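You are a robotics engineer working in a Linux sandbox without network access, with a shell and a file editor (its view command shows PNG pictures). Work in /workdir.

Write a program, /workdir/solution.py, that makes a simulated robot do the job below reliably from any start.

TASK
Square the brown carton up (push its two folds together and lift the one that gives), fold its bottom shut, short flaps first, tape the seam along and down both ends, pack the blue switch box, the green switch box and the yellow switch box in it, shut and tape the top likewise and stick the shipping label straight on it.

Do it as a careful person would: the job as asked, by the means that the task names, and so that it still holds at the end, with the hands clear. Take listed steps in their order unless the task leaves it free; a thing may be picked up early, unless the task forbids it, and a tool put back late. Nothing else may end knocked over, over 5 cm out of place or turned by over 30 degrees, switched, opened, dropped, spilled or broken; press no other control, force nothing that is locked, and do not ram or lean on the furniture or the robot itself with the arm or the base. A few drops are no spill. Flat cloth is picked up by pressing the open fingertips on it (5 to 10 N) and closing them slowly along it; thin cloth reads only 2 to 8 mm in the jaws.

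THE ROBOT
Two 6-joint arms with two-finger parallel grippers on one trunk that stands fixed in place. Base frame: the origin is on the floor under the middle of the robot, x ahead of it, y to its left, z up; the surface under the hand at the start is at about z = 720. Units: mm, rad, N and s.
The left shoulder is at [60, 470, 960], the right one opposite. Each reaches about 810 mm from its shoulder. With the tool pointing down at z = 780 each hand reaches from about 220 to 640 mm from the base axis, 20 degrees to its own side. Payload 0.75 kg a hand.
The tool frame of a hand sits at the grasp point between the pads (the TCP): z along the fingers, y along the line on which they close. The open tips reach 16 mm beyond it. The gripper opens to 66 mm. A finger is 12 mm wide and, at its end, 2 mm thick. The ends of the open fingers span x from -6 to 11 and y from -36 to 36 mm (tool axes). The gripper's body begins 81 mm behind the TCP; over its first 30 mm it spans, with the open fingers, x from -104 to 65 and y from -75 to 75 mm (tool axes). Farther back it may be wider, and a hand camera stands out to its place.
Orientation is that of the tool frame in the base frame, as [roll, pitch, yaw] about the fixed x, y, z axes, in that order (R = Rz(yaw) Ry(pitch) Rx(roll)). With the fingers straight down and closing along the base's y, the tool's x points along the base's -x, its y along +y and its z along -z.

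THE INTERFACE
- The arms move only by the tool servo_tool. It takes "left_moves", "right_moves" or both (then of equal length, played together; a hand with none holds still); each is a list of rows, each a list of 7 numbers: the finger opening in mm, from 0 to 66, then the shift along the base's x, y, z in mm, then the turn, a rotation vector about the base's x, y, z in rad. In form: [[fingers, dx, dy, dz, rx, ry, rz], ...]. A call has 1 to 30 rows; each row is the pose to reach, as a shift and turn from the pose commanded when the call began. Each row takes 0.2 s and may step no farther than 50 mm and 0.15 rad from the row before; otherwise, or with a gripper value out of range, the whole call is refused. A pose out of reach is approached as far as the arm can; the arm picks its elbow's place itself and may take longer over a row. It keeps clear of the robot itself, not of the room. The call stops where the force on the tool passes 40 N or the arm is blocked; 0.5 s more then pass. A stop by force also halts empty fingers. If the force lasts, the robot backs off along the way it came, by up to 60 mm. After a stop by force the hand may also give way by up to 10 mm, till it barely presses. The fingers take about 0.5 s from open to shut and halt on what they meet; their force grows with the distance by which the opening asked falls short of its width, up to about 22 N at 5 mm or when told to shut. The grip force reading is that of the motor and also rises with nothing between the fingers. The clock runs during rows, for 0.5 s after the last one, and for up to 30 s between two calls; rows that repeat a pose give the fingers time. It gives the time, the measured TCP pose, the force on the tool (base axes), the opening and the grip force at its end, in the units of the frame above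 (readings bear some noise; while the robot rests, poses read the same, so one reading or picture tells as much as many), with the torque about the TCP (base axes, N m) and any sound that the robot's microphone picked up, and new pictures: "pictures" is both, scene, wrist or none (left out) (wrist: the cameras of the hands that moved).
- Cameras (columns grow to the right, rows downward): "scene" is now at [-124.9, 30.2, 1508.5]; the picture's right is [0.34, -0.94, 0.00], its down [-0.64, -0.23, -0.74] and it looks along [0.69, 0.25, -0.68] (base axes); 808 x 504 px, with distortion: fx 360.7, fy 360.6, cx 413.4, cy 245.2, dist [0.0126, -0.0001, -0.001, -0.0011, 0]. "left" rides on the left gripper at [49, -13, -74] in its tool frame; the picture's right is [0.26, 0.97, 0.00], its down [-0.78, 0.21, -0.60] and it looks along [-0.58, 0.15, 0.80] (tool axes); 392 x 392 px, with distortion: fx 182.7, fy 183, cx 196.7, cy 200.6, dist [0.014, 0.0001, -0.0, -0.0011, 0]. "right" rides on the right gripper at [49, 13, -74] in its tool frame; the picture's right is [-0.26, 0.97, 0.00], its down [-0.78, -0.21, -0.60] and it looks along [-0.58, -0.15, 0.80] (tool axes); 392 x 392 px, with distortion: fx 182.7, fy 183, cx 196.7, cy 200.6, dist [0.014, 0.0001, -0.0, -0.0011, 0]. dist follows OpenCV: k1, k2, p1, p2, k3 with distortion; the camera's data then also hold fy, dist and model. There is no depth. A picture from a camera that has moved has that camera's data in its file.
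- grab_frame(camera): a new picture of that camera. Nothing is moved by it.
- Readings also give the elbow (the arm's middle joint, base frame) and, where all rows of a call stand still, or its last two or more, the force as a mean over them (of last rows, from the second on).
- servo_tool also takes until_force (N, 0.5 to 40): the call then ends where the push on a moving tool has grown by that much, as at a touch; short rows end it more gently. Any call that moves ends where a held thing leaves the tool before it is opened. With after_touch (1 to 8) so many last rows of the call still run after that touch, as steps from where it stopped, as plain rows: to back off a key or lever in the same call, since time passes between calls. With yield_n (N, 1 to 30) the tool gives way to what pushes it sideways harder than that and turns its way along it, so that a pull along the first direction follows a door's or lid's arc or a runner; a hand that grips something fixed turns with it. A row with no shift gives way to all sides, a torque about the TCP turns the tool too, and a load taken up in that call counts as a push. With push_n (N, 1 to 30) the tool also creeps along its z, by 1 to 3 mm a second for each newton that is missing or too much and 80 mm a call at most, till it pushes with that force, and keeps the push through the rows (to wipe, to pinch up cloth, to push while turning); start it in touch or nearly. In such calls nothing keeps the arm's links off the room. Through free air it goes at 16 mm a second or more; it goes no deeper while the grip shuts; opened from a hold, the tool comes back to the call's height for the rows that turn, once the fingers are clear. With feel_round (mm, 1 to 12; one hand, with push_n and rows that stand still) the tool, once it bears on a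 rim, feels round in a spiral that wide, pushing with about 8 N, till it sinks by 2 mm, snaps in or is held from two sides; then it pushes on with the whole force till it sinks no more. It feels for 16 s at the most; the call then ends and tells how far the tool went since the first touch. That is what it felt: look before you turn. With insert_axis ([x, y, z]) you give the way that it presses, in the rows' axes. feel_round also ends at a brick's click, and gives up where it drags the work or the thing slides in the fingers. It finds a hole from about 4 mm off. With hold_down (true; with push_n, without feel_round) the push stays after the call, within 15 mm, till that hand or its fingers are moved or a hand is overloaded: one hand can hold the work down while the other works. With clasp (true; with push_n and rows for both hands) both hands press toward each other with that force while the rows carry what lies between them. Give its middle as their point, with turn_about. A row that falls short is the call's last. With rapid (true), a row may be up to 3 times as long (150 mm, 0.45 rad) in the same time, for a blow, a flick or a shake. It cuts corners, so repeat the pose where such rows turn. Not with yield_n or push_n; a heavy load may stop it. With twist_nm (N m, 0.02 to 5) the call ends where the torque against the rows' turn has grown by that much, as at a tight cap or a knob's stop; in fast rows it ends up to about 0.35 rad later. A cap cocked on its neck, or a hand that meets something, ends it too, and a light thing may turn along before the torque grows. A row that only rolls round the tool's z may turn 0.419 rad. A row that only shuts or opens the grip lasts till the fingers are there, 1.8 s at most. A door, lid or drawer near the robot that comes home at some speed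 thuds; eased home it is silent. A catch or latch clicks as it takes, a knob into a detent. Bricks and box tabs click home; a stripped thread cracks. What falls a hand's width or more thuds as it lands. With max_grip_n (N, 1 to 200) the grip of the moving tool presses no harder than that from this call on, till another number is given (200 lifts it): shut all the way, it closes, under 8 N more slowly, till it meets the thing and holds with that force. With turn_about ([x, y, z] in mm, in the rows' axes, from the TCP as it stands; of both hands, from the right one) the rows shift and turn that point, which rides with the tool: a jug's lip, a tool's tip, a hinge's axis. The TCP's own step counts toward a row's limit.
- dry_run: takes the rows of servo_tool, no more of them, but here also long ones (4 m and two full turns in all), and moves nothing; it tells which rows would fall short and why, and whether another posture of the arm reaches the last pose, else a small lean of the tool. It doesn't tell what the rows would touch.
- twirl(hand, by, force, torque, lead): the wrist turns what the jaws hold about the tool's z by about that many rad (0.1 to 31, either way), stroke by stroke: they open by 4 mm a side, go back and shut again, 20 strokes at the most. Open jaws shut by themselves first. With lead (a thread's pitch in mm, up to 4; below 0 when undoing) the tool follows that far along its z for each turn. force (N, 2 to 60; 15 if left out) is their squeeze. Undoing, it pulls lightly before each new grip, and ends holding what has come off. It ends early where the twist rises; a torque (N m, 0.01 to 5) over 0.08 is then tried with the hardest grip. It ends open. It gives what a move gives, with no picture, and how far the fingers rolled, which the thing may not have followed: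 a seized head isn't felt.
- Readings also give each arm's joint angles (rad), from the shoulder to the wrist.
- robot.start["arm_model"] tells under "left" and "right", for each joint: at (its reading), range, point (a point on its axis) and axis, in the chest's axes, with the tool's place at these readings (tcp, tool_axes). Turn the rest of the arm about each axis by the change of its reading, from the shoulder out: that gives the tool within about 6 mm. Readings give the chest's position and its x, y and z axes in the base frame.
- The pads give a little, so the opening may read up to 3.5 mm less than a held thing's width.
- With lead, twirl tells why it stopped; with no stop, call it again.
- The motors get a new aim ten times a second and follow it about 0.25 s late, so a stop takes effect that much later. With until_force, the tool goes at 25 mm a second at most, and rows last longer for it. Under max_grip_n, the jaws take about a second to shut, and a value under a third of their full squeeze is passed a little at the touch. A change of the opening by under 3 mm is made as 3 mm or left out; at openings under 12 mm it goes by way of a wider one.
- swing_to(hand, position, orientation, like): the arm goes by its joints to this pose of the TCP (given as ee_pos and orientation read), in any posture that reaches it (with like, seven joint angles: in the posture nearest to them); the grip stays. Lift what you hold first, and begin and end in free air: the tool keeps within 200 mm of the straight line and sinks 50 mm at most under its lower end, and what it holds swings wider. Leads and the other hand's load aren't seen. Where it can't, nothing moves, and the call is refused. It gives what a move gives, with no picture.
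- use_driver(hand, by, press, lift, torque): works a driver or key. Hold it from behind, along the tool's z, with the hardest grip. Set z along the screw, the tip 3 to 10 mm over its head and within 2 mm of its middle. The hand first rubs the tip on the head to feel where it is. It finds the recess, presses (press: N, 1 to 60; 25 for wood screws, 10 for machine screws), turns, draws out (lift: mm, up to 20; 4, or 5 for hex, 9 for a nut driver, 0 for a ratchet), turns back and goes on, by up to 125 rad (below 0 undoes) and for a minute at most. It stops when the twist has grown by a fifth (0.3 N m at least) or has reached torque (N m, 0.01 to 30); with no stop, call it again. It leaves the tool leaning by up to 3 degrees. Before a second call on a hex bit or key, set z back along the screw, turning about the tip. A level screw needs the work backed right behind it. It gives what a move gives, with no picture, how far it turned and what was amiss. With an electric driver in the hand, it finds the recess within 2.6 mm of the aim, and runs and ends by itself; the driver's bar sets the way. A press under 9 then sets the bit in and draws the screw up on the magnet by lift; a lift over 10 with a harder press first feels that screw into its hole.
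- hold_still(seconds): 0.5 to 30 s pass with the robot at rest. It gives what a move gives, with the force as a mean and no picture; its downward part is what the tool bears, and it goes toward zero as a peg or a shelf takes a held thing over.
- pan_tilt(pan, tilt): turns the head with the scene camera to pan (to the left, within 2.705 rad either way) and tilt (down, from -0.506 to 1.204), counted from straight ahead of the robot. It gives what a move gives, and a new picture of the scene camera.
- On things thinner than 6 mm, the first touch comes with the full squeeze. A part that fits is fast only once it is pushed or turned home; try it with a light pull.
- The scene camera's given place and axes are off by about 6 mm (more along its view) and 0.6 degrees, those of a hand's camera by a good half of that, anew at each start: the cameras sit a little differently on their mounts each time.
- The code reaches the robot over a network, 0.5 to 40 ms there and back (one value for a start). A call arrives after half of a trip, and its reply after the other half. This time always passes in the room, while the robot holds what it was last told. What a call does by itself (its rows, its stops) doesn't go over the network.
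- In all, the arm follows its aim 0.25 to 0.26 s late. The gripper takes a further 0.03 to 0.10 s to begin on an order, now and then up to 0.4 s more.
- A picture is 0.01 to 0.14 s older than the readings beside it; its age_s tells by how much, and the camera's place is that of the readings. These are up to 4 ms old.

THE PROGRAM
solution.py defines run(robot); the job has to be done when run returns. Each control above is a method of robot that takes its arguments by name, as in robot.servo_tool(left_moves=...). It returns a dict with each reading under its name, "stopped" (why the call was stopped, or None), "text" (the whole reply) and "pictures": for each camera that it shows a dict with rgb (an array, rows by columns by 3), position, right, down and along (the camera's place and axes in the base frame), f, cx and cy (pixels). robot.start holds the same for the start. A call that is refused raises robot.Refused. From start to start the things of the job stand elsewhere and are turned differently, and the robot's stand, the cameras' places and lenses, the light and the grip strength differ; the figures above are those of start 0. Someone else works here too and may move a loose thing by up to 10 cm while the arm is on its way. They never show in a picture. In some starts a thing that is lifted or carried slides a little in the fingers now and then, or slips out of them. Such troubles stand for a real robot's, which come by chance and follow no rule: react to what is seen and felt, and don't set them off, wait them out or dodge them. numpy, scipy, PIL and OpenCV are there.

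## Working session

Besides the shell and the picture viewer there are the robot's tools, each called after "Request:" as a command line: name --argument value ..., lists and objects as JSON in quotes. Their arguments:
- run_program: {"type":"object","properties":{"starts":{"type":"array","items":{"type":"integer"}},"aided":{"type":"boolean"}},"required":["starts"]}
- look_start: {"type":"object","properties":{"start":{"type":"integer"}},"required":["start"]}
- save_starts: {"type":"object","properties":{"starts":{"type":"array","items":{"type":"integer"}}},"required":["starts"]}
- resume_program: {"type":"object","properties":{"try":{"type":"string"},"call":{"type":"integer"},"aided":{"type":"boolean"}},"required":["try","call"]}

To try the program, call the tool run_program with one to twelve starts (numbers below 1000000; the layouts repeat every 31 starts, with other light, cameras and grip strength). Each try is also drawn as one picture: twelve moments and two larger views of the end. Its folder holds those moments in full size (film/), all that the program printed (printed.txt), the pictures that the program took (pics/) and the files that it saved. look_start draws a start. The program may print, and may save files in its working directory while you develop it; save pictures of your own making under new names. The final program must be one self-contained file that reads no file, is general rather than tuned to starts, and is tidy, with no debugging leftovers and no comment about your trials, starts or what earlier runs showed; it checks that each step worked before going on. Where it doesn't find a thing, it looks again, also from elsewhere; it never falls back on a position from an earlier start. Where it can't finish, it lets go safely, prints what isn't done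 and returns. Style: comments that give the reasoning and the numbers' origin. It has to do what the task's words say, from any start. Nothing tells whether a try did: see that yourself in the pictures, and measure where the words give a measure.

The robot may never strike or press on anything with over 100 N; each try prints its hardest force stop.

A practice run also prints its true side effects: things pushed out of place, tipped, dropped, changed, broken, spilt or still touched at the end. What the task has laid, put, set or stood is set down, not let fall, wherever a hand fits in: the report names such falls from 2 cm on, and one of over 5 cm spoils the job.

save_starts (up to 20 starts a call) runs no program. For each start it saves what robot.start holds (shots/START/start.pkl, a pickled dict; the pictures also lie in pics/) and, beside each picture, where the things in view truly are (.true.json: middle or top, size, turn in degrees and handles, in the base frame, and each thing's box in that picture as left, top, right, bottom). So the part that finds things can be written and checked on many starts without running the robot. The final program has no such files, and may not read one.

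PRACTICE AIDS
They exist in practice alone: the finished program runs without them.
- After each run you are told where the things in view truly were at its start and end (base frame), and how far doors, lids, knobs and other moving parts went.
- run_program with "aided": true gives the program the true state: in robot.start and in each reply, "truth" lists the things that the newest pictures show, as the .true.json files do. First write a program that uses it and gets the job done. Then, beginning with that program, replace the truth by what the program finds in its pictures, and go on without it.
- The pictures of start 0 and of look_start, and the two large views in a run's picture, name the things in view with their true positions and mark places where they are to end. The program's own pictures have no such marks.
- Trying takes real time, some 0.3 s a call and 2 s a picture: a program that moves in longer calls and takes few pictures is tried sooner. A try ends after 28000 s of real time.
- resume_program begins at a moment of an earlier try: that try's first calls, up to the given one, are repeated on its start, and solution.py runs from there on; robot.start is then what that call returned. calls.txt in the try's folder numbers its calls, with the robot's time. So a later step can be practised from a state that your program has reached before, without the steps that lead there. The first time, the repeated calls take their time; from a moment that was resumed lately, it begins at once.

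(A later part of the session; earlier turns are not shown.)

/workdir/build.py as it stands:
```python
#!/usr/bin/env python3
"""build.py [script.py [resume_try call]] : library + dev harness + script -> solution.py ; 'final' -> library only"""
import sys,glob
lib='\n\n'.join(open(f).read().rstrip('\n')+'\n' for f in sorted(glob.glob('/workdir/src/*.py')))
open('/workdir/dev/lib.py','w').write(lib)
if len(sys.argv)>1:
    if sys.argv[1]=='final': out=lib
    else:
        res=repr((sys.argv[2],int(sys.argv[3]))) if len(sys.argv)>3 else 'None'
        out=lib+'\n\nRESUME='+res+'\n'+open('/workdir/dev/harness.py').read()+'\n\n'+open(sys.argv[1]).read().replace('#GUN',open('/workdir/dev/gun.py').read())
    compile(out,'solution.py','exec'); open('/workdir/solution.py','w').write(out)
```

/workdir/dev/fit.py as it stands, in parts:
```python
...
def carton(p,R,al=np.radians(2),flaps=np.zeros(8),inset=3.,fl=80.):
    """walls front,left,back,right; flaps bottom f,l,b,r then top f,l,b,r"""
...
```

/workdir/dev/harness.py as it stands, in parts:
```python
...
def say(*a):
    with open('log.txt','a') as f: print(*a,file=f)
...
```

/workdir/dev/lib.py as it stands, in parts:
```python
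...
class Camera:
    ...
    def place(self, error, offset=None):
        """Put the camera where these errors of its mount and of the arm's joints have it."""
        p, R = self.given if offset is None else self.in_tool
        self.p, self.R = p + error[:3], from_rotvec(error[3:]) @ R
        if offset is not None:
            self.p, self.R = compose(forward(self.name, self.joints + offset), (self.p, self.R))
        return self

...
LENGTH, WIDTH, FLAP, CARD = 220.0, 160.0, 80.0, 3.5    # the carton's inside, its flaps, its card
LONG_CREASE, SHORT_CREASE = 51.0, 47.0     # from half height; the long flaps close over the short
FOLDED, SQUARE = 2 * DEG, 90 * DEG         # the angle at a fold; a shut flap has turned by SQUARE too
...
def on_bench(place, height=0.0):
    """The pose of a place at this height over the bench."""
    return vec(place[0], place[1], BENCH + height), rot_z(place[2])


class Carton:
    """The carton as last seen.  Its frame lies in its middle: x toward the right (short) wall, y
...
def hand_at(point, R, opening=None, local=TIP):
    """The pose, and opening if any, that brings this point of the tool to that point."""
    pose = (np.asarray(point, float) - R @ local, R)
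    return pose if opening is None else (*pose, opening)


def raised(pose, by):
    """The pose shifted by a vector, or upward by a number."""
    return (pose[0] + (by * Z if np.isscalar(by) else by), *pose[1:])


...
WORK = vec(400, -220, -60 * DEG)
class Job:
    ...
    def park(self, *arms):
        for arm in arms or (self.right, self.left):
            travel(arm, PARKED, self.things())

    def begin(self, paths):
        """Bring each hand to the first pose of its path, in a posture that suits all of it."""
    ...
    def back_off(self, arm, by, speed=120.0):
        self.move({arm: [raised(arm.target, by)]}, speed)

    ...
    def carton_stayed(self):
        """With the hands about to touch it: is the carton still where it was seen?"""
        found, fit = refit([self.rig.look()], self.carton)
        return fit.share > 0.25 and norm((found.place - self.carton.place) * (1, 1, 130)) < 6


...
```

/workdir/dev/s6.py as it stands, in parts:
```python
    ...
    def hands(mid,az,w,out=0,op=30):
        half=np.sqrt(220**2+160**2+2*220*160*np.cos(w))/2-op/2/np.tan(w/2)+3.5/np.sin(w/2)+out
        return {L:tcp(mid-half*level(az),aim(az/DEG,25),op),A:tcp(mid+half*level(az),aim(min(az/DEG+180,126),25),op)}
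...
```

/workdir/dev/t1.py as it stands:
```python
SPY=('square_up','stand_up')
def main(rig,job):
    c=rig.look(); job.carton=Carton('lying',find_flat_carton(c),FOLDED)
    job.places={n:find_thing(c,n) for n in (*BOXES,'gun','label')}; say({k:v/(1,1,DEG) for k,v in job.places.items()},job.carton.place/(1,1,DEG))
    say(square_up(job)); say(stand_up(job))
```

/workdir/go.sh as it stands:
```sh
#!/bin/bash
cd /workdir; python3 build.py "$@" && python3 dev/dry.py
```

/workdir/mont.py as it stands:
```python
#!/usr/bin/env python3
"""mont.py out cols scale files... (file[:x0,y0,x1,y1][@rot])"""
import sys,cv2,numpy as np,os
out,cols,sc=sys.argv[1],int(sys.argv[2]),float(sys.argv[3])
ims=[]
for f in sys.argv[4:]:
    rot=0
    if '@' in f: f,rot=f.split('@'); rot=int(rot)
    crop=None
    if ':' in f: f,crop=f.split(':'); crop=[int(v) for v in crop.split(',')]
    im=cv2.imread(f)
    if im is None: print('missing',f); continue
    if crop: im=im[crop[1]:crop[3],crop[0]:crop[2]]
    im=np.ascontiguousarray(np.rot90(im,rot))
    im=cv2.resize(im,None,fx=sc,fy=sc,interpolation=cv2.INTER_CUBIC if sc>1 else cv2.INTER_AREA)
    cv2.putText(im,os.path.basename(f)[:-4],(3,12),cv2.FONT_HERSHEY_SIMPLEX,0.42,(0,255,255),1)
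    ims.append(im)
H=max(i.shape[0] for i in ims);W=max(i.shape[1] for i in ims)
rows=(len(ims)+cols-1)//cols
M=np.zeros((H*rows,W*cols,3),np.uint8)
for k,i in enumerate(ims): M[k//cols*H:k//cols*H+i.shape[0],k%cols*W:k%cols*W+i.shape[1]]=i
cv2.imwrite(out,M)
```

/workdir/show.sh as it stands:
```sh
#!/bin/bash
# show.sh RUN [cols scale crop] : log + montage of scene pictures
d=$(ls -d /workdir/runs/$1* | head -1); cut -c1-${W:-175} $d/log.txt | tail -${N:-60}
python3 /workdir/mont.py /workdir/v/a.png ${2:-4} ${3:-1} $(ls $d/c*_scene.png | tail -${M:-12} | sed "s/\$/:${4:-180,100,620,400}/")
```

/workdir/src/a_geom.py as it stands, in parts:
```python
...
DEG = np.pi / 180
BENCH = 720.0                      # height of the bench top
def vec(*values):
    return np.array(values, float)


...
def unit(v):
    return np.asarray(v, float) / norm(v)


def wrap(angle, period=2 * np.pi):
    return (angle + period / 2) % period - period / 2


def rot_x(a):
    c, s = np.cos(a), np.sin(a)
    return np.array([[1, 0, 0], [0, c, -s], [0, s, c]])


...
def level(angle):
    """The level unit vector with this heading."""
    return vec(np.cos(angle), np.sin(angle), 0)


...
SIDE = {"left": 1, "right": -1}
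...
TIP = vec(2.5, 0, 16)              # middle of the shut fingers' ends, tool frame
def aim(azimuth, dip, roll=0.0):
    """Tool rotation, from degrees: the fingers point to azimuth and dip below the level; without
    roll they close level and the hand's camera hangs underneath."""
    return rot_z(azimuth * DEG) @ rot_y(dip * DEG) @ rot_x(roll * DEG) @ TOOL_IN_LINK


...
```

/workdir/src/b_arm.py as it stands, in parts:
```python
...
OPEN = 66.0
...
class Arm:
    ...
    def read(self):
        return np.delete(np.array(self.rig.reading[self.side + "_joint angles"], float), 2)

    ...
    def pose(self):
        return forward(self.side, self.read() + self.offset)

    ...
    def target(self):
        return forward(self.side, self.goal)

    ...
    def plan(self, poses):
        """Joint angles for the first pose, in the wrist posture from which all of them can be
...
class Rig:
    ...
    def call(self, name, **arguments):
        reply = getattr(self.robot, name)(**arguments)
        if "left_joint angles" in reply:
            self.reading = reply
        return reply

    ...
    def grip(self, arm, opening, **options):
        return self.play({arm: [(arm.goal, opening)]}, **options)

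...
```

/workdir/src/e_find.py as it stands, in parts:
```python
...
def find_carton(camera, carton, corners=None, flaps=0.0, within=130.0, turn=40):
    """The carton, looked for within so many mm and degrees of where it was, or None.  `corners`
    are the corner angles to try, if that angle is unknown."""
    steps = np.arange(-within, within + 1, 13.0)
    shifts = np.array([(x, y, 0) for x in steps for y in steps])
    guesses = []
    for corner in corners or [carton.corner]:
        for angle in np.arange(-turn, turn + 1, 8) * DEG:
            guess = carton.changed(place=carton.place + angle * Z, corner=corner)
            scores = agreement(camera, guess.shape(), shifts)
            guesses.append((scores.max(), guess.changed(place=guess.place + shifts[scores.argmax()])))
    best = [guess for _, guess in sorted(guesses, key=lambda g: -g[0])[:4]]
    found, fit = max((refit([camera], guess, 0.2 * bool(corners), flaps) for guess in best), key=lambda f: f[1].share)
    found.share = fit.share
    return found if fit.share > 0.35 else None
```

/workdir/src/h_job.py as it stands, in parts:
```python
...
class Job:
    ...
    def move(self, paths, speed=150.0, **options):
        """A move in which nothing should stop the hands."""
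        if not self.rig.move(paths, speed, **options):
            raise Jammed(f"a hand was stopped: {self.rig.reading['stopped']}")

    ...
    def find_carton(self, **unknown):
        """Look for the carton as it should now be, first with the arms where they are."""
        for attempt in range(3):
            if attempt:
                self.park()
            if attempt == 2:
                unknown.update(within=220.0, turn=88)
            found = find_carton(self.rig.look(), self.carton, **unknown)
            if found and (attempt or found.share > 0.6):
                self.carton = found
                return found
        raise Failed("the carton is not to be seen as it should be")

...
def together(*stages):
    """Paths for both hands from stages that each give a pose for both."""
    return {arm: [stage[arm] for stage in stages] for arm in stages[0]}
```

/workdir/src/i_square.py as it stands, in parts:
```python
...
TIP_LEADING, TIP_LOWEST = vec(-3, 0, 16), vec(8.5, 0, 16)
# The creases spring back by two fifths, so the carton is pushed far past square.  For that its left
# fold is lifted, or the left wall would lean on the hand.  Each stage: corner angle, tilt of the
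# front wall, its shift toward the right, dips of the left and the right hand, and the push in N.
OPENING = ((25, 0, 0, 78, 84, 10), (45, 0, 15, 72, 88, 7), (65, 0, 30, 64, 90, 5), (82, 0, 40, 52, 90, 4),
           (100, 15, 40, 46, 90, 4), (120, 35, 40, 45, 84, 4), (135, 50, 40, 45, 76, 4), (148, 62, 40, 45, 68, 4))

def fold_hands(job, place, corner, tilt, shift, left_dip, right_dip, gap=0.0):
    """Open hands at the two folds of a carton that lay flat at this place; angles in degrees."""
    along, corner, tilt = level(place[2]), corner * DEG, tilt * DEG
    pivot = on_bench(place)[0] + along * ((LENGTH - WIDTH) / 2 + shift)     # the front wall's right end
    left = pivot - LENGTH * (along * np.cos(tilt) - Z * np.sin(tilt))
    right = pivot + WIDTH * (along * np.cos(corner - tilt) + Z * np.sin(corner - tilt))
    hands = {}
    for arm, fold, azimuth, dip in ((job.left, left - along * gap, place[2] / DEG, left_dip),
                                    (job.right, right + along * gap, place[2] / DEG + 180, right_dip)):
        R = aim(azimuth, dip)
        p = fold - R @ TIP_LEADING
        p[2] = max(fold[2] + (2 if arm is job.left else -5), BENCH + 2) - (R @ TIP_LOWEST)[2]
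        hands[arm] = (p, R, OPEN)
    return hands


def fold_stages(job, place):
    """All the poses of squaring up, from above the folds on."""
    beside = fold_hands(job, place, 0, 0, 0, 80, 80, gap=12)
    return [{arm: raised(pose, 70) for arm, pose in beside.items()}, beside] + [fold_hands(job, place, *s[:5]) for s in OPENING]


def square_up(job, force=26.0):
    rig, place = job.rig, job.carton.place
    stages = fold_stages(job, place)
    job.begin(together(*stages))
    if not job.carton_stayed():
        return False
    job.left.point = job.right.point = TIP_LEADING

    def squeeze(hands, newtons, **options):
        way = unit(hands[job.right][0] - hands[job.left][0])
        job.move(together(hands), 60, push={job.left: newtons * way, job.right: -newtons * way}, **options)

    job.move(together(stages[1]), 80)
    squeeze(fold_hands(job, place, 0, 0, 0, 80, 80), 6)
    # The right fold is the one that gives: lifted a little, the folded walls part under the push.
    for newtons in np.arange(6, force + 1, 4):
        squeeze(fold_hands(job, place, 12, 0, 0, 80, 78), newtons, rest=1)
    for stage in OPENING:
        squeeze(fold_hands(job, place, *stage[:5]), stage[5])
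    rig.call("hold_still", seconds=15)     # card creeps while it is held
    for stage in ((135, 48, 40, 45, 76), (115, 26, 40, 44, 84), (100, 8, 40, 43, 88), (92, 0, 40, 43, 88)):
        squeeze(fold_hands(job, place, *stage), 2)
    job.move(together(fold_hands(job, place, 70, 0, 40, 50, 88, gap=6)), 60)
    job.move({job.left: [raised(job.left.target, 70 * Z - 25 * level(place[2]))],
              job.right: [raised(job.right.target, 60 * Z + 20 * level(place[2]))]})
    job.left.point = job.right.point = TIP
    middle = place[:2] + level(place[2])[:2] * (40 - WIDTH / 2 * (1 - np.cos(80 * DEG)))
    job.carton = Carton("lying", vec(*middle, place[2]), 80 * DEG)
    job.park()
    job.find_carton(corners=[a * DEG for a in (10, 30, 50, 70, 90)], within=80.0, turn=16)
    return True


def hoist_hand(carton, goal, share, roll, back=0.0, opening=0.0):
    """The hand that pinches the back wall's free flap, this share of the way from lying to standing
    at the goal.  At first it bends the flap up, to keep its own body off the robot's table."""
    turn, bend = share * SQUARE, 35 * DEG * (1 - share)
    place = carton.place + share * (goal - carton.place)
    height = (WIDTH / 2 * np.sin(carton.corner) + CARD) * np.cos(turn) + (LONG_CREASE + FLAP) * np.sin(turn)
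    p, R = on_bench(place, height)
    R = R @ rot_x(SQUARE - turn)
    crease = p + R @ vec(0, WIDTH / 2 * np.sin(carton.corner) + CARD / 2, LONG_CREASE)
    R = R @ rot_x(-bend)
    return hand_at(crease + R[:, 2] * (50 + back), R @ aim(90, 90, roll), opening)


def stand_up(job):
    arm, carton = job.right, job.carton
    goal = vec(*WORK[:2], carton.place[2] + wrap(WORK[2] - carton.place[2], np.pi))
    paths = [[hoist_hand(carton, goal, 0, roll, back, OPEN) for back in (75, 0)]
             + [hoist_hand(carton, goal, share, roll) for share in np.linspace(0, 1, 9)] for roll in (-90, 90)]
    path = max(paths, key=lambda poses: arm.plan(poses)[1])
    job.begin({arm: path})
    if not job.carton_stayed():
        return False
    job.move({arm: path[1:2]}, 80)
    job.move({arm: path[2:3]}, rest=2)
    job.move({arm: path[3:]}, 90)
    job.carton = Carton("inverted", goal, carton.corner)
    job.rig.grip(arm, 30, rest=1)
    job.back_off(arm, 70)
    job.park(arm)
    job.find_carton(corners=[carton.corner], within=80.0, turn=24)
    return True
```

View /workdir/v/a.png

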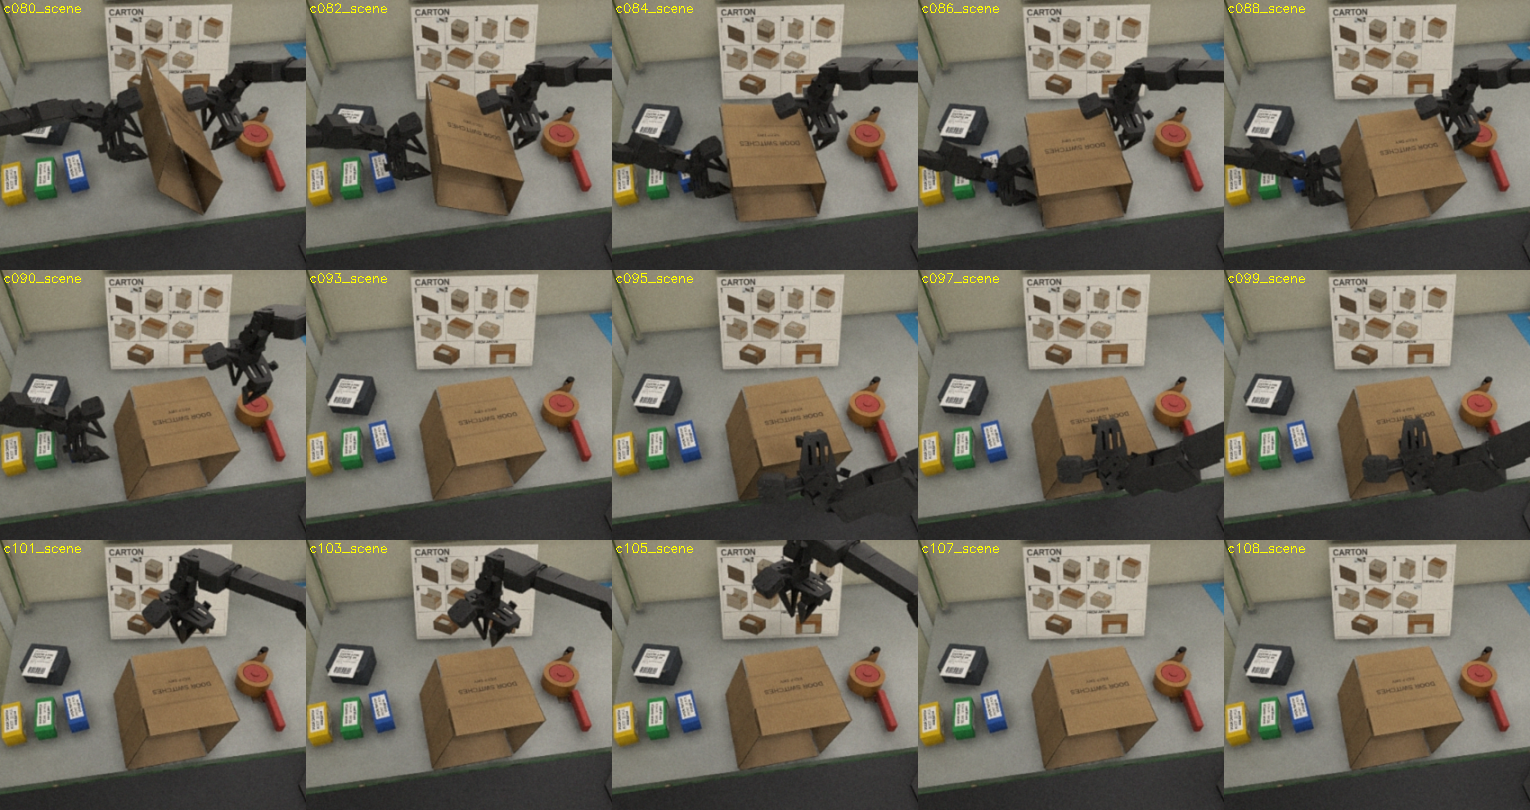

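```bash
cd /workdir; python3 - <<'E'
s=open('/workdir/src/i_square.py').read()
s=s.replace('''           (100, 15, 40, 46, 90, 4), (120, 35, 40, 45, 84, 4), (135, 50, 40, 45, 76, 4), (148, 62, 40, 45, 68, 4))''','''           (100, 15, 40, 46, 90, 4), (120, 35, 40, 45, 84, 4), (135, 50, 40, 45, 76, 4))''')
s=s.replace("pushed far past square.","pushed to their stop at 135.")
s=s.replace("pivot = on_bench(place)[0]","pivot = on_bench(place, CARD)[0]")
s=s.replace("left - along * gap, place","left - along * (gap + 2), place")
s=s.replace("p[2] = max(fold[2] + (2 if arm is job.left else -5), BENCH + 2)","p[2] = max(fold[2] - 1.5, BENCH + 2)")
s=s.replace('''    for stage in ((135, 48, 40, 45, 76), (115, 26, 40, 44, 84), (100, 8, 40, 43, 88), (92, 0, 40, 43, 88)):
        squeeze(fold_hands(job, place, *stage), 2)
    job.move(together(fold_hands(job, place, 70, 0, 40, 50, 88, gap=6)), 60)
    job.move({job.left: [raised(job.left.target, 70 * Z - 25 * level(place[2]))],
              job.right: [raised(job.right.target, 60 * Z + 20 * level(place[2]))]})''','''    for stage in ((115, 26, 40, 44, 84), (100, 8, 40, 43, 88), (92, 0, 40, 43, 88)):
        squeeze(fold_hands(job, place, *stage), 2)
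    apart = 10 * level(place[2])
    job.move({job.left: [raised(job.left.target, by) for by in (5 * Z - apart, 70 * Z - 2.5 * apart)],
              job.right: [raised(job.right.target, by) for by in (4 * Z + 5 * apart, 60 * Z + 8 * apart)]}, 80)''')
s=s.replace("squeeze(fold_hands(job, place, 12, 0, 0, 80, 78), newtons, rest=1)","squeeze(fold_hands(job, place, 10, 0, 0, 80, 78), newtons, rest=1)")
s=s.replace("def hoist_hand(carton, goal, share, roll, back=0.0, opening=0.0):","def hoist_hand(carton, goal, share, roll):")
s=s.replace("return hand_at(crease + R[:, 2] * (50 + back), R @ aim(90, 90, roll), opening)","return hand_at(crease + R[:, 2] * 48, R @ aim(90, 90, roll), 0.0)")
s=s.replace('''    paths = [[hoist_hand(carton, goal, 0, roll, back, OPEN) for back in (75, 0)]
             + [hoist_hand(carton, goal, share, roll) for share in np.linspace(0, 1, 9)] for roll in (-90, 90)]
    path = max(paths, key=lambda poses: arm.plan(poses)[1])''','''    outward, paths = carton.pose[1][:, 2], []
    for roll in (-90, 90):
        hoist = [hoist_hand(carton, goal, share, roll) for share in np.linspace(0, 1, 9)]
        # The lower finger goes in under the level flap, and lifts it as the fingers shut.
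        paths.append([(*raised(hoist[0], out * outward - down * Z)[:2], opening)
                      for out, down, opening in ((100, 22, OPEN), (0, 22, OPEN), (0, 10, 25))] + hoist)
    path = max(paths, key=lambda poses: arm.plan(poses)[1])''')
s=s.replace('''    job.move({arm: path[2:3]}, rest=2)
    job.move({arm: path[3:]}, 90)''','''    job.move({arm: path[2:4]}, 25, rest=2)
    job.move({arm: path[4:]}, 90)''')
open('/workdir/src/i_square.py','w').write(s)
s=open('/workdir/src/h_job.py').read()
s=s.replace("if found and (attempt or found.share > 0.6):","if found:")
open('/workdir/src/h_job.py','w').write(s)
s=open('/workdir/src/e_find.py').read()
s=s.replace("fit.share > 0.35","fit.share > 0.6")
open('/workdir/src/e_find.py','w').write(s)
E
sed -i "s/^SPY=.*/SPY=('stand_up',)/" dev/t1.py; ./go.sh dev/t1.py 009_start1 41 | tail -1
```

```text
calls 79 sim 57 real 4 cpu 5
```

Request:
resume_program --try "009_start1" --call 41 --aided true

```text
start 1: the program ran to its end; ended at 132 s after 29 calls; force stops 0; side effects: none; picture: runs/052_start1/film.png
truly, at the start (base frame, mm): blue switch box middle [446.0, 123.0, 743.0], turned 10.0 degrees; brown carton inside top [331.0, -77.0, 803.0], turned -87.0 degrees; green switch box middle [434.0, 207.0, 743.0], turned 2.0 degrees; yellow switch box middle [428.0, 296.0, 743.0], turned 9.0 degrees; shipping label middle [609.0, 221.0, 795.0], turned -105.0 degrees; brown carton left wall middle [373.0, -44.0, 728.0], turned to 2.0 degrees (shut 90.0, open 0.0); brown carton left bottom flap middle [286.0, -49.0, 728.0], turned to 0.0 degrees (shut 90.0, open 0.0); brown carton front bottom flap middle [284.0, -80.0, 722.0], turned to 0.0 degrees (shut 90.0, open 0.0); brown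 carton left top flap middle [461.0, -39.0, 728.0], turned to 0.0 degrees (shut 90.0, open 0.0); brown carton front top flap middle [466.0, -69.0, 722.0], turned to 0.0 degrees (shut 90.0, open 0.0); brown carton back wall middle [385.0, -234.0, 731.0], turned to 178.0 degrees (shut 90.0, open 0.0); brown carton back bottom flap middle [293.0, -239.0, 731.0], turned to 0.0 degrees (shut 90.0, open 0.0); brown carton back top flap middle [476.0, -229.0, 731.0], turned to 0.0 degrees (shut 90.0, open 0.0); label feeder middle [634.0, 214.0, 757.0], turned -105.0 degrees
truly, at the end (base frame, mm): blue switch box middle [446.0, 123.0, 743.0], turned 10.0 degrees; brown carton inside top [332.0, -87.0, 803.0], turned -87.0 degrees; green switch box middle [434.0, 207.0, 743.0], turned 2.0 degrees; yellow switch box middle [428.0, 296.0, 743.0], turned 9.0 degrees; shipping label middle [609.0, 221.0, 795.0], turned -105.0 degrees; brown carton back bottom flap middle [295.0, -250.0, 731.0], turned to 0.1 degrees (shut 90.0, open 0.0); brown carton back wall middle [386.0, -244.0, 731.0], turned to 178.0 degrees (shut 90.0, open 0.0); brown carton front bottom flap middle [286.0, -90.0, 722.0], turned to 0.0 degrees (shut 90.0, open 0.0); brown carton left bottom flap middle [288.0, -60.0, 728.0], turned to 0.0 degrees (shut 90.0, open 0.0); brown carton back top flap middle [477.0, -239.0, 731.0], turned to 0.0 degrees (shut 90.0, open 0.0); brown carton left wall middle [375.0, -55.0, 728.0], turned to 2.0 degrees (shut 90.0, open 0.0); brown carton front top flap middle [468.0, -80.0, 722.0], turned to 0.1 degrees (shut 90.0, open 0.0); brown carton left top flap middle [462.0, -50.0, 728.0], turned to 0.0 degrees (shut 90.0, open 0.0); red tape gun middle [449.0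, -437.0, 749.0], turned -5.0 degrees
truly, parts that move: brown carton left wall turns from 90 (shut) to 0 (open) degrees: 2 at the start, 2 to 2 on the way, 2 at the end; brown carton left bottom flap turns from 90 (shut) to 0 (open) degrees: 0 at the start, 0 to 0 on the way, 0 at the end; brown carton front bottom flap turns from 90 (shut) to 0 (open) degrees: 0 at the start, 0 to 0 on the way, 0 at the end; brown carton left top flap turns from 90 (shut) to 0 (open) degrees: 0 at the start, 0 to 0 on the way, 0 at the end; brown carton front top flap turns from 90 (shut) to 0 (open) degrees: 0 at the start, 0 to 0.1 on the way, 0.1 at the end; brown carton back wall turns from 90 (shut) to 0 (open) degrees: 178 at the start, 178 to 178 on the way, 178 at the end; brown carton back bottom flap turns from 90 (shut) to 0 (open) degrees: 0 at the start, 0 to 0.1 on the way, 0.1 at the end; brown carton back top flap turns from 90 (shut) to 0 (open) degrees: 0 at the start, 0 to 0 on the way, 0 at the end
```

```bash
cd /workdir; N=34 W=150 M=10 ./show.sh 052 5 0.9 250,70,590,370
```

```text
#47 square_up.squeeze L 371 43 723 e -1 -0 -1 a0 F -3 8 2 w66 | R 397 -347 724 e 1 2 1 a0 F -2 -5 -0 w66 |  
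#48 square_up.squeeze L 366 34 726 e -7 -9 3 a1 F -2 3 1 w66 | R 391 -337 752 e -5 9 0 a1 F 2 1 -2 w66 |  
#49 square_up.squeeze L 361 29 726 e -11 -14 3 a2 F -2 2 -0 w66 | R 390 -333 752 e -6 14 1 a2 F 1 0 -2 w66 |  
#50 square_up.squeeze L 354 19 729 e -18 -23 6 a3 F -0 1 -1 w66 | R 388 -327 752 e -8 20 1 a2 F -0 -0 -1 w66 |  
#51 square_up.squeeze L 351 14 730 e -21 -28 7 a3 F -0 1 -0 w66 | R 386 -322 753 e -10 25 2 a3 F 1 -0 -2 w66 |  
#52 square_up.squeeze L 347 7 732 e -25 -35 9 a4 F -0 -1 -2 w66 | R 384 -316 753 e -12 30 2 a4 F 0 1 -1 w66 |  
#53 square_up.squeeze L 343 1 735 e -29 -41 12 a5 F -1 0 -2 w66 | R 381 -310 753 e -15 36 2 a4 F 2 1 -1 w66 |  
#54 square_up.squeeze L 365 22 736 e -7 -20 13 a3 F 3 -4 -2 w66 | R 392 -320 791 e -3 14 1 a2 F 0 0 -2 w66 |  
#55 square_up.squeeze L 369 13 735 e -4 -14 12 a2 F 3 -4 -2 w66 | R 392 -307 835 e -2 10 -0 a1 F -0 -0 -3 w66 |  
#56 square_up.squeeze L 372 0 735 e -2 -12 10 a2 F 2 -3 -2 w66 | R 391 -280 866 e -1 7 -1 a1 F -0 -0 -2 w66 |  
#57 square_up.squeeze L 372 -6 733 e -3 -7 7 a1 F -0 -1 1 w66 | R 388 -247 879 e -2 5 -2 a1 F -2 -2 -0 w66 |  
#58 square_up.squeeze L 371 -13 789 e -4 -7 6 a1 F 3 -2 -3 w66 | R 389 -238 880 e -1 6 -2 a1 F -2 -2 0 w66 |  
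#59 square_up.squeeze L 371 -43 855 e -6 -5 2 a1 F -0 0 -3 w66 | R 386 -237 883 e -3 7 1 a1 F 3 3 -0 w66 |  
#60 square_up.squeeze L 373 -81 895 e -7 -4 0 a1 F -3 4 -0 w66 | R 386 -236 886 e -3 7 3 a1 F 3 1 -1 w66 |  
#62 square_up.squeeze L 376 -26 823 e 0 -5 0 a1 F 0 -1 2 w66 | R 388 -230 881 e -1 2 -1 a1 F -3 -1 -0 w66 |  
#63 square_up.squeeze L 374 -4 760 e -1 -3 3 a1 F 1 0 0 w66 | R 387 -221 880 e -2 3 -2 a0 F -2 -2 -0 w66 |  
#64 square_up.squeeze L 374 -3 733 e -0 -4 6 a0 F -2 3 6 w66 | R 387 -221 881 e -1 3 -1 a0 F -2 -1 0 w66 |  
#65 square_up L 373 26 797 e -0 -1 1 a0 F 3 -2 -3 w66 | R 393 -307 941 e -0 -4 -1 a0 F 0 -0 -2 w66 |  
   T#68 s wall [] bot ? ? ? ? top ? ? ? ? mid ? 
     found lying [ 385.8 -164.7  -86.5] corner 2 flaps [0. 0. 0. 0.] share 0.92
True
   !69 right hand out of reach, approached as far as the arm can: row 17 (row 17: the arm would meet the robot's body; short by 16.0 mm and 0.07 rad)
", line 1248, in main
", line 1157, in stand_up
", line 1021, in begin
", line 901, in travel
", line 334, in resync
", line 1203, in call
", line 252, in call
Refused: it found no way there; nothing moved

calls 69 sim 132 real 76 cpu 5
```

View /workdir/v/a.png

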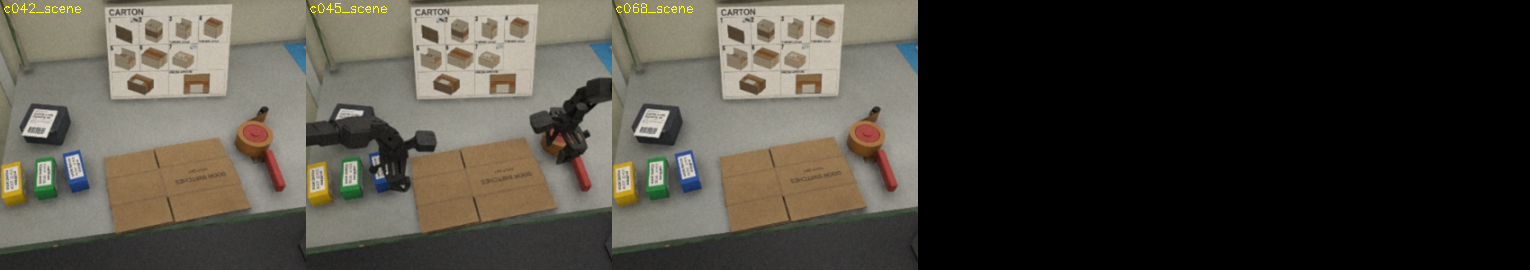

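```bash
cd /workdir; python3 - <<'E'
s=open('/workdir/src/i_square.py').read()
a=s.index('def square_up'); b=s.index('def hoist_hand')
s=s[:a]+'''def squeeze(job, hands, newtons, **options):
    """Push the folds together.  False if the hands ran on, as they do once a fold has slipped by."""
    way = unit(hands[job.right][0] - hands[job.left][0])
    job.move(together(hands), 60, push={job.left: newtons * way, job.right: -newtons * way}, **options)
    ran_on = sum(SIDE[arm.side] * (arm.pose[0] - arm.target[0]) @ way for arm in hands)
    return ran_on < 4 + 0.8 * newtons


def square_up(job, force=24.0):
    place = job.carton.place
    stages = fold_stages(job, place)
    job.begin(together(*stages))
    if not job.carton_stayed():
        return False
    job.left.point = job.right.point = TIP_LEADING
    job.move(together(stages[1]), 80)
    # The right fold is the one that gives: lifted a little, the folded walls part under the push.
    flat, lifted = (fold_hands(job, place, corner, 0, 0, 73, 73) for corner in (0, 10))
    held = all(squeeze(job, hands, newtons, rest=1) for hands, newtons in
               ((flat, 4), (flat, 13), (lifted, 13), (lifted, (13 + force) / 2), (lifted, force))) \\
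        and all(squeeze(job, fold_hands(job, place, *stage[:5]), stage[5]) for stage in OPENING)
    if held:
        job.rig.call("hold_still", seconds=15)     # card creeps while it is held
        for stage in ((115, 26, 40, 44, 84), (100, 8, 40, 43, 88), (92, 0, 40, 43, 88)):
            squeeze(job, fold_hands(job, place, *stage), 2)
        middle = place[:2] + level(place[2])[:2] * (40 - WIDTH / 2 * (1 - np.cos(75 * DEG)))
        job.carton = Carton("lying", vec(*middle, place[2]), 75 * DEG)
    apart = 10 * level(place[2])
    job.move({job.left: [raised(job.left.target, by) for by in (5 * Z - apart, 70 * Z - 2.5 * apart)],
              job.right: [raised(job.right.target, by) for by in (4 * Z + (5 if held else 1) * apart, 60 * Z + 8 * apart)]}, 80)
    job.left.point = job.right.point = TIP
    job.park()
    job.find_carton(corners=[a * DEG for a in (2, 25, 50, 70, 90)], within=80.0, turn=16)
    return job.carton.corner > 60 * DEG


'''+s[b:]
s=s.replace("beside = fold_hands(job, place, 0, 0, 0, 80, 80, gap=12)","beside = fold_hands(job, place, 0, 0, 0, 73, 73, gap=12)")
s=s.replace("((25, 0, 0, 78, 84, 10), (45, 0, 15, 72, 88, 7)","((25, 0, 0, 73, 80, 10), (45, 0, 15, 70, 86, 7)")
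open('/workdir/src/i_square.py','w').write(s)
E
sed -i "s/say(square_up(job)); say(stand_up(job))/say(square_up(job) and stand_up(job))/" dev/t1.py; ./go.sh dev/t1.py 009_start1 41 | tail -1
```

```text
calls 77 sim 57 real 5 cpu 6
```

Request:
resume_program --try "009_start1" --call 41 --aided true

```text
start 1: the program ran to its end; ended at 148 s after 41 calls; force stops 0; side effects: none; picture: runs/053_start1/film.png
truly, at the start (base frame, mm): blue switch box middle [446.0, 123.0, 743.0], turned 10.0 degrees; brown carton inside top [331.0, -77.0, 803.0], turned -87.0 degrees; green switch box middle [434.0, 207.0, 743.0], turned 2.0 degrees; yellow switch box middle [428.0, 296.0, 743.0], turned 9.0 degrees; shipping label middle [609.0, 221.0, 795.0], turned -105.0 degrees; brown carton left wall middle [373.0, -44.0, 728.0], turned to 2.0 degrees (shut 90.0, open 0.0); brown carton left bottom flap middle [286.0, -49.0, 728.0], turned to 0.0 degrees (shut 90.0, open 0.0); brown carton front bottom flap middle [284.0, -80.0, 722.0], turned to 0.0 degrees (shut 90.0, open 0.0); brown carton left top flap middle [461.0, -39.0, 728.0], turned to 0.0 degrees (shut 90.0, open 0.0); brown carton front top flap middle [466.0, -69.0, 722.0], turned to 0.0 degrees (shut 90.0, open 0.0); brown carton back wall middle [385.0, -234.0, 731.0], turned to 178.0 degrees (shut 90.0, open 0.0); brown carton back bottom flap middle [293.0, -239.0, 731.0], turned to 0.0 degrees (shut 90.0, open 0.0); brown carton back top flap middle [476.0, -229.0, 731.0], turned to 0.0 degrees (shut 90.0, open 0.0); label feeder middle [634.0, 214.0, 757.0], turned -105.0 degrees
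truly, at the end (base frame, mm): brown carton middle [308.0, -187.0, 851.0], turned -62.0 degrees; blue switch box middle [446.0, 123.0, 743.0], turned 10.0 degrees; brown carton inside top [380.0, -149.0, 896.0], turned -62.0 degrees; green switch box middle [434.0, 207.0, 743.0], turned 2.0 degrees; yellow switch box middle [428.0, 296.0, 743.0], turned 9.0 degrees; shipping label middle [609.0, 221.0, 795.0], turned -105.0 degrees; brown carton right bottom flap middle [441.0, -282.0, 939.0], turned to 0.0 degrees (shut 90.0, open 0.0); brown carton right wall middle [441.0, -282.0, 851.0], turned to 64.7 degrees (shut 90.0, open 0.0); red tape gun middle [449.0, -437.0, 749.0], turned -5.0 degrees; brown carton front bottom flap middle [308.0, -187.0, 943.0], turned to 0.3 degrees (shut 90.0, open 0.0); brown carton back bottom flap middle [475.0, -176.0, 943.0], turned to -6.0 degrees (shut 90.0, open 0.0); brown carton right top flap middle [441.0, -282.0, 764.0], turned to 0.0 degrees (shut 90.0, open 0.0)
truly, parts that move: brown carton left wall turns from 90 (shut) to 0 (open) degrees: 2 at the start, 2 to 135 on the way, 64.7 at the end; brown carton left bottom flap turns from 90 (shut) to 0 (open) degrees: 0 at the start, 0 to 0 on the way, 0 at the end; brown carton front bottom flap turns from 90 (shut) to 0 (open) degrees: 0 at the start, 0 to 0.4 on the way, 0.3 at the end; brown carton left top flap turns from 90 (shut) to 0 (open) degrees: 0 at the start, -1.1 to 0 on the way, -1.1 at the end; brown carton front top flap turns from 90 (shut) to 0 (open) degrees: 0 at the start, 0 to 3.7 on the way, 3.7 at the end; brown carton back wall turns from 90 (shut) to 0 (open) degrees: 178 at the start, 45 to 178 on the way, 115.3 at the end; brown carton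 back bottom flap turns from 90 (shut) to 0 (open) degrees: 0 at the start, -24.6 to 0.3 on the way, -6 at the end; brown carton back top flap turns from 90 (shut) to 0 (open) degrees: 0 at the start, 0 to 0.2 on the way, 0.2 at the end
```

```bash
cd /workdir; N=40 W=150 M=10 ./show.sh 053 5 0.9 250,70,590,370
```

```text
   T#42 s wall [] bot ? ? ? ? top ? ? ? ? mid ? 
{'blue': array([450.9, 123.2,   9.7]), 'green': array([438.3, 209.8,   3.5]), 'yellow': array([430.9, 299.5,  10.4]), 'gun': array([ 494.1, -432.3,  3
   T#45 s wall [2.] bot 0 0 0 ? top 0 0 0 -0 mid [ 379.5 -154.   726.5] 
#46 square_up L 372 56 722 e 0 1 -1 a0 F -3 2 3 w66 | R 396 -359 725 e -1 2 1 a1 F -5 -1 5 w66 |  
#47 <genexpr>.squeeze L 371 42 723 e -1 -0 -0 a0 F -2 6 1 w66 | R 397 -346 725 e 1 3 1 a0 F -2 -3 0 w66 |  
#48 <genexpr>.squeeze L 371 42 723 e -1 -0 -0 a0 F -2 13 1 w66 | R 398 -346 725 e 1 3 1 a0 F -1 -12 3 w66 |  
#49 <genexpr>.squeeze L 372 41 725 e 0 -2 1 a0 F -2 13 -0 w66 | R 397 -346 752 e 0 1 0 a0 F 3 -9 -2 w66 |  
#50 <genexpr>.squeeze L 372 40 725 e -0 -2 1 a0 F -2 16 -2 w66 | R 394 -345 752 e -2 2 0 a0 F 1 -13 -1 w66 |  
#51 <genexpr>.squeeze L 372 40 725 e -0 -3 1 a0 F -2 22 -2 w66 | R 395 -346 752 e -1 1 0 a0 F 4 -20 0 w66 |  
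#52 <genexpr>.squeeze L 375 42 725 e 3 -1 2 a1 F 1 8 -2 w66 | R 398 -339 791 e 3 -4 0 a1 F 0 -9 -2 w66 |  
#53 <genexpr>.squeeze L 376 27 728 e 3 -1 4 a1 F -2 7 0 w66 | R 395 -317 836 e 1 0 0 a0 F -0 -5 0 w66 |  
#54 <genexpr>.squeeze L 379 12 728 e 5 -0 4 a1 F 1 2 0 w66 | R 394 -287 868 e 1 0 1 a1 F 1 -3 1 w66 |  
#55 <genexpr>.squeeze L 379 3 727 e 5 2 2 a1 F -0 4 0 w66 | R 393 -253 882 e 3 -1 1 a1 F -2 -4 6 w66 |  
#56 <genexpr>.squeeze L 377 -9 784 e 2 -3 1 a0 F 3 -1 -4 w66 | R 392 -242 883 e 3 2 2 a0 F -2 -4 4 w66 |  
#57 <genexpr>.squeeze L 374 -40 853 e -3 -1 1 a0 F -1 1 -4 w66 | R 387 -239 882 e -2 5 0 a1 F 3 0 -2 w66 |  
#58 <genexpr>.squeeze L 379 -76 892 e -0 1 -3 a0 F -3 7 -0 w66 | R 390 -242 883 e 0 1 -0 a0 F 3 -1 -1 w66 |  
#60 square_up.squeeze L 375 -23 824 e -1 -2 1 a0 F 2 -0 0 w66 | R 388 -231 883 e -1 1 0 a0 F -3 -3 0 w66 |  
#61 square_up.squeeze L 375 -1 761 e 0 -0 4 a0 F 0 0 1 w66 | R 388 -222 883 e -1 2 1 a0 F -3 -2 2 w66 |  
#62 square_up.squeeze L 376 2 727 e 1 1 1 a0 F -2 3 1 w66 | R 387 -221 883 e -1 3 1 a0 F -2 -2 4 w66 |  
#63 square_up L 373 26 798 e -0 -0 1 a0 F 3 -3 -3 w66 | R 393 -303 944 e -0 1 2 a0 F 0 0 -2 w66 |  
   T#66 s wall [86.] bot ? ? ? 0 top ? ? ? ? mid ? yaw -87 tilt 0
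     found lying [ 382.8 -118.2  -86.7] corner 87 flaps [0. 0. 0. 0.] share 0.96
   T#69 s wall [86.] bot 0 0 0 0 top ? 0 0 -0 mid [ 378.  -118.   803.5] yaw -87 tilt 0
#70 stand_up R 293 -124 889 e 0 -1 -1 a0 F -0 -2 1 w66 |  
   T#71 s wall [86.] bot 0 0 0 0 top ? 0 0 -0 mid [ 378.  -118.   803.5] yaw -87 tilt 0
#72 stand_up R 294 -124 914 e 1 -0 2 a0 F 1 1 -2 w3 |  
   T#73 s wall [85.] bot 0 0 -25 0 top ? 0 0 -0 mid [ 381.  -117.5  806.5] yaw -88 tilt 3
#74 stand_up R 472 -181 953 e 1 -1 3 a1 F -3 -2 3 w2 |  
   T#75 s wall [59.] bot 0 0 0 0 top 4 ? 0 0 mid [ 388. -183.  851.] yaw -60 tilt 90
#76 stand_up R 471 -180 949 e 0 -1 -1 a0 F -4 -2 -1 w30 |  
   T#77 s wall [65.] bot 0 0 -6 0 top ? -1 0 0 mid [ 389.5 -182.5  851. ] yaw -62 tilt 90
#78 stand_up.back_off R 470 -181 1019 e -1 -2 -1 a0 F -5 -3 -3 w30 |  
   T#79 s wall [65.] bot 0 0 -6 0 top ? -1 0 0 mid [ 389.5 -182.5  851. ] yaw -62 tilt 90
   T#81 s wall [65.] bot 0 ? -6 0 top ? ? ? 0 mid ? yaw -62 tilt 90
     found None
   T#82 s wall [65.] bot 0 ? -6 0 top ? ? ? 0 mid ? yaw -62 tilt 90
     found inverted [ 396.9 -183.2  -62.4] corner 64 flaps [0. 0. 0. 0.] share 0.84
True
calls 82 sim 148 real 117 cpu 7
```

View /workdir/v/a.png

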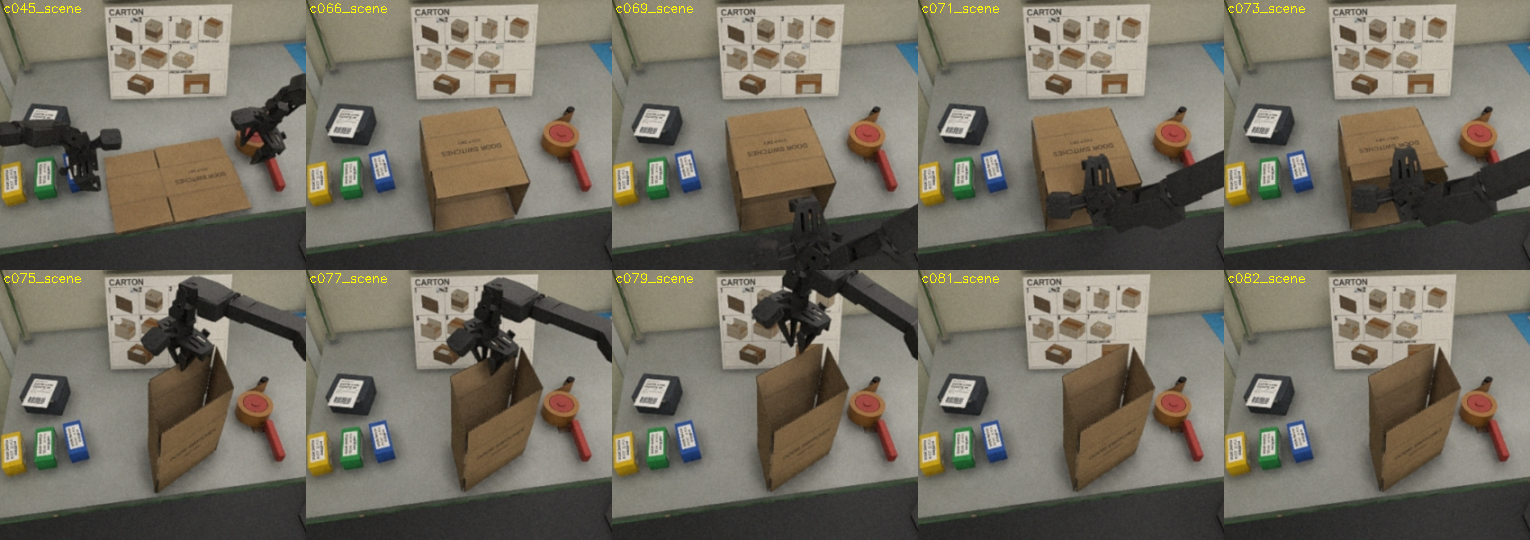

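```bash
cd /workdir; python3 - <<'E'
s=open('/workdir/src/i_square.py').read()
a=s.index('def hoist_hand')
s=s[:a]+'''def hoist_hand(carton, place, turn, bend, lift, roll):
    """The hand that pinches the back wall's free flap, bent outward by `bend`, with the carton
    turned so far from lying to standing (both in degrees) and so high over this place."""
    turn, half = turn * DEG, WIDTH / 2 * np.sin(carton.corner)
    p, R = on_bench(place, (half + CARD) * np.cos(turn) + (LONG_CREASE + FLAP) * np.sin(turn) + lift)
    R = R @ rot_x(SQUARE - turn)
    crease = p + R @ vec(0, half + CARD / 2, LONG_CREASE)
    R = R @ rot_x(-bend * DEG)
    return hand_at(crease + R[:, 2] * 48, R @ aim(90, 90, roll), 0.0)


def stand_up(job):
    arm, carton = job.right, job.carton
    here, goal = carton.place, vec(*WORK[:2], carton.place[2] + wrap(WORK[2] - carton.place[2], np.pi))
    # Dragged sideways the carton would fold up again, so it is carried.  At first the flap is bent
    # to keep the hand off the robot's table, then so that its spring bears the carton level.
    stages = [(here, turn, 35 - turn / 6, 0) for turn in range(0, 91, 15)] \\
        + [(here, 90, 20, 30), (goal, 90, 20, 30), (goal, 90, 20, 4), (goal, 90, 0, 0)]
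    outward, paths = carton.pose[1][:, 2], []
    for roll in (-90, 90):
        hoist = [hoist_hand(carton, *stage, roll) for stage in stages]
        # The lower finger goes in under the level flap, and lifts it as the fingers shut.
        paths.append([(*raised(hoist[0], out * outward - down * Z)[:2], opening)
                      for out, down, opening in ((100, 22, OPEN), (0, 22, OPEN), (0, 10, 25))] + hoist)
    path = max(paths, key=lambda poses: arm.plan(poses)[1])
    job.begin({arm: path})
    if not job.carton_stayed():
        return False
    job.move({arm: path[1:2]}, 80)
    job.move({arm: path[2:4]}, 25, rest=2)
    for part in (path[4:7],path[7:-4],path[-4:-3],path[-3:-2],path[-2:-1],path[-1:]):
        job.move({arm: part}, 90)
    job.carton = Carton("inverted", goal, carton.corner)
    job.rig.grip(arm, 30, rest=1)
    job.back_off(arm, 70)
    job.park(arm)
    job.find_carton(corners=[a * DEG for a in (60, 75, 90)], within=80.0, turn=24)
    return True
'''
open('/workdir/src/i_square.py','w').write(s)
E
cat > dev/t2.py <<'E'
SPY=('stand_up',)
def main(rig,job):
    job.find_carton(corners=[80*DEG]); say(stand_up(job))
E
./go.sh dev/t2.py 053_start1 66 | tail -1
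```

```text
calls 66 sim 127 real 0 cpu 1
```

Request:
resume_program --try "053_start1" --call 66 --aided true

```text
start 1: the program ran to its end; ended at 127 s after 1 calls; force stops 0; side effects: none; picture: runs/054_start1/film.png
truly, at the start (base frame, mm): blue switch box middle [446.0, 123.0, 743.0], turned 10.0 degrees; brown carton inside top [331.0, -77.0, 803.0], turned -87.0 degrees; green switch box middle [434.0, 207.0, 743.0], turned 2.0 degrees; yellow switch box middle [428.0, 296.0, 743.0], turned 9.0 degrees; shipping label middle [609.0, 221.0, 795.0], turned -105.0 degrees; brown carton left wall middle [373.0, -44.0, 728.0], turned to 2.0 degrees (shut 90.0, open 0.0); brown carton left bottom flap middle [286.0, -49.0, 728.0], turned to 0.0 degrees (shut 90.0, open 0.0); brown carton front bottom flap middle [284.0, -80.0, 722.0], turned to 0.0 degrees (shut 90.0, open 0.0); brown carton left top flap middle [461.0, -39.0, 728.0], turned to 0.0 degrees (shut 90.0, open 0.0); brown carton front top flap middle [466.0, -69.0, 722.0], turned to 0.0 degrees (shut 90.0, open 0.0); brown carton back wall middle [385.0, -234.0, 731.0], turned to 178.0 degrees (shut 90.0, open 0.0); brown carton back bottom flap middle [293.0, -239.0, 731.0], turned to 0.0 degrees (shut 90.0, open 0.0); brown carton back top flap middle [476.0, -229.0, 731.0], turned to 0.0 degrees (shut 90.0, open 0.0); label feeder middle [634.0, 214.0, 757.0], turned -105.0 degrees
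truly, at the end (base frame, mm): brown carton middle [378.0, -113.0, 722.0], turned -87.0 degrees; blue switch box middle [446.0, 123.0, 743.0], turned 10.0 degrees; green switch box middle [434.0, 207.0, 743.0], turned 2.0 degrees; yellow switch box middle [428.0, 296.0, 743.0], turned 9.0 degrees; shipping label middle [609.0, 221.0, 795.0], turned -105.0 degrees; red tape gun middle [449.0, -437.0, 749.0], turned -5.0 degrees; brown carton right bottom flap middle [297.0, -234.0, 803.0], turned to 0.0 degrees (shut 90.0, open 0.0); brown carton right wall middle [384.0, -230.0, 803.0], turned to 86.4 degrees (shut 90.0, open 0.0)
truly, parts that move: brown carton left wall turns from 90 (shut) to 0 (open) degrees: 2 at the start, 2 to 135 on the way, 86.4 at the end; brown carton left bottom flap turns from 90 (shut) to 0 (open) degrees: 0 at the start, 0 to 0 on the way, 0 at the end; brown carton front bottom flap turns from 90 (shut) to 0 (open) degrees: 0 at the start, 0 to 0.4 on the way, 0.4 at the end; brown carton left top flap turns from 90 (shut) to 0 (open) degrees: 0 at the start, 0 to 0 on the way, 0 at the end; brown carton front top flap turns from 90 (shut) to 0 (open) degrees: 0 at the start, 0 to 0.1 on the way, 0.1 at the end; brown carton back wall turns from 90 (shut) to 0 (open) degrees: 178 at the start, 45 to 178 on the way, 93.6 at the end; brown carton back bottom flap turns from 90 (shut) to 0 (open) degrees: 0 at the start, 0 to 0 on the way, 0 at the end; brown carton back top flap turns from 90 (shut) to 0 (open) degrees: 0 at the start, 0 to 0 on the way, 0 at the end
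```

```bash
cd /workdir; N=26 W=150 M=10 ./show.sh 054 5 0.9 250,70,590,370
```

```text
   T#67 s wall [86.] bot ? ? ? 0 top ? ? ? ? mid ? yaw -87 tilt 0
     found lying [ 382.9 -118.1  -86.8] corner 87 flaps [0. 0. 0. 0.] share 0.96
", line 1252, in main
", line 1162, in stand_up
", line 1019, in begin
<run_path>.Failed: the right hand cannot reach its work

calls 67 sim 127 real 2 cpu 2
```

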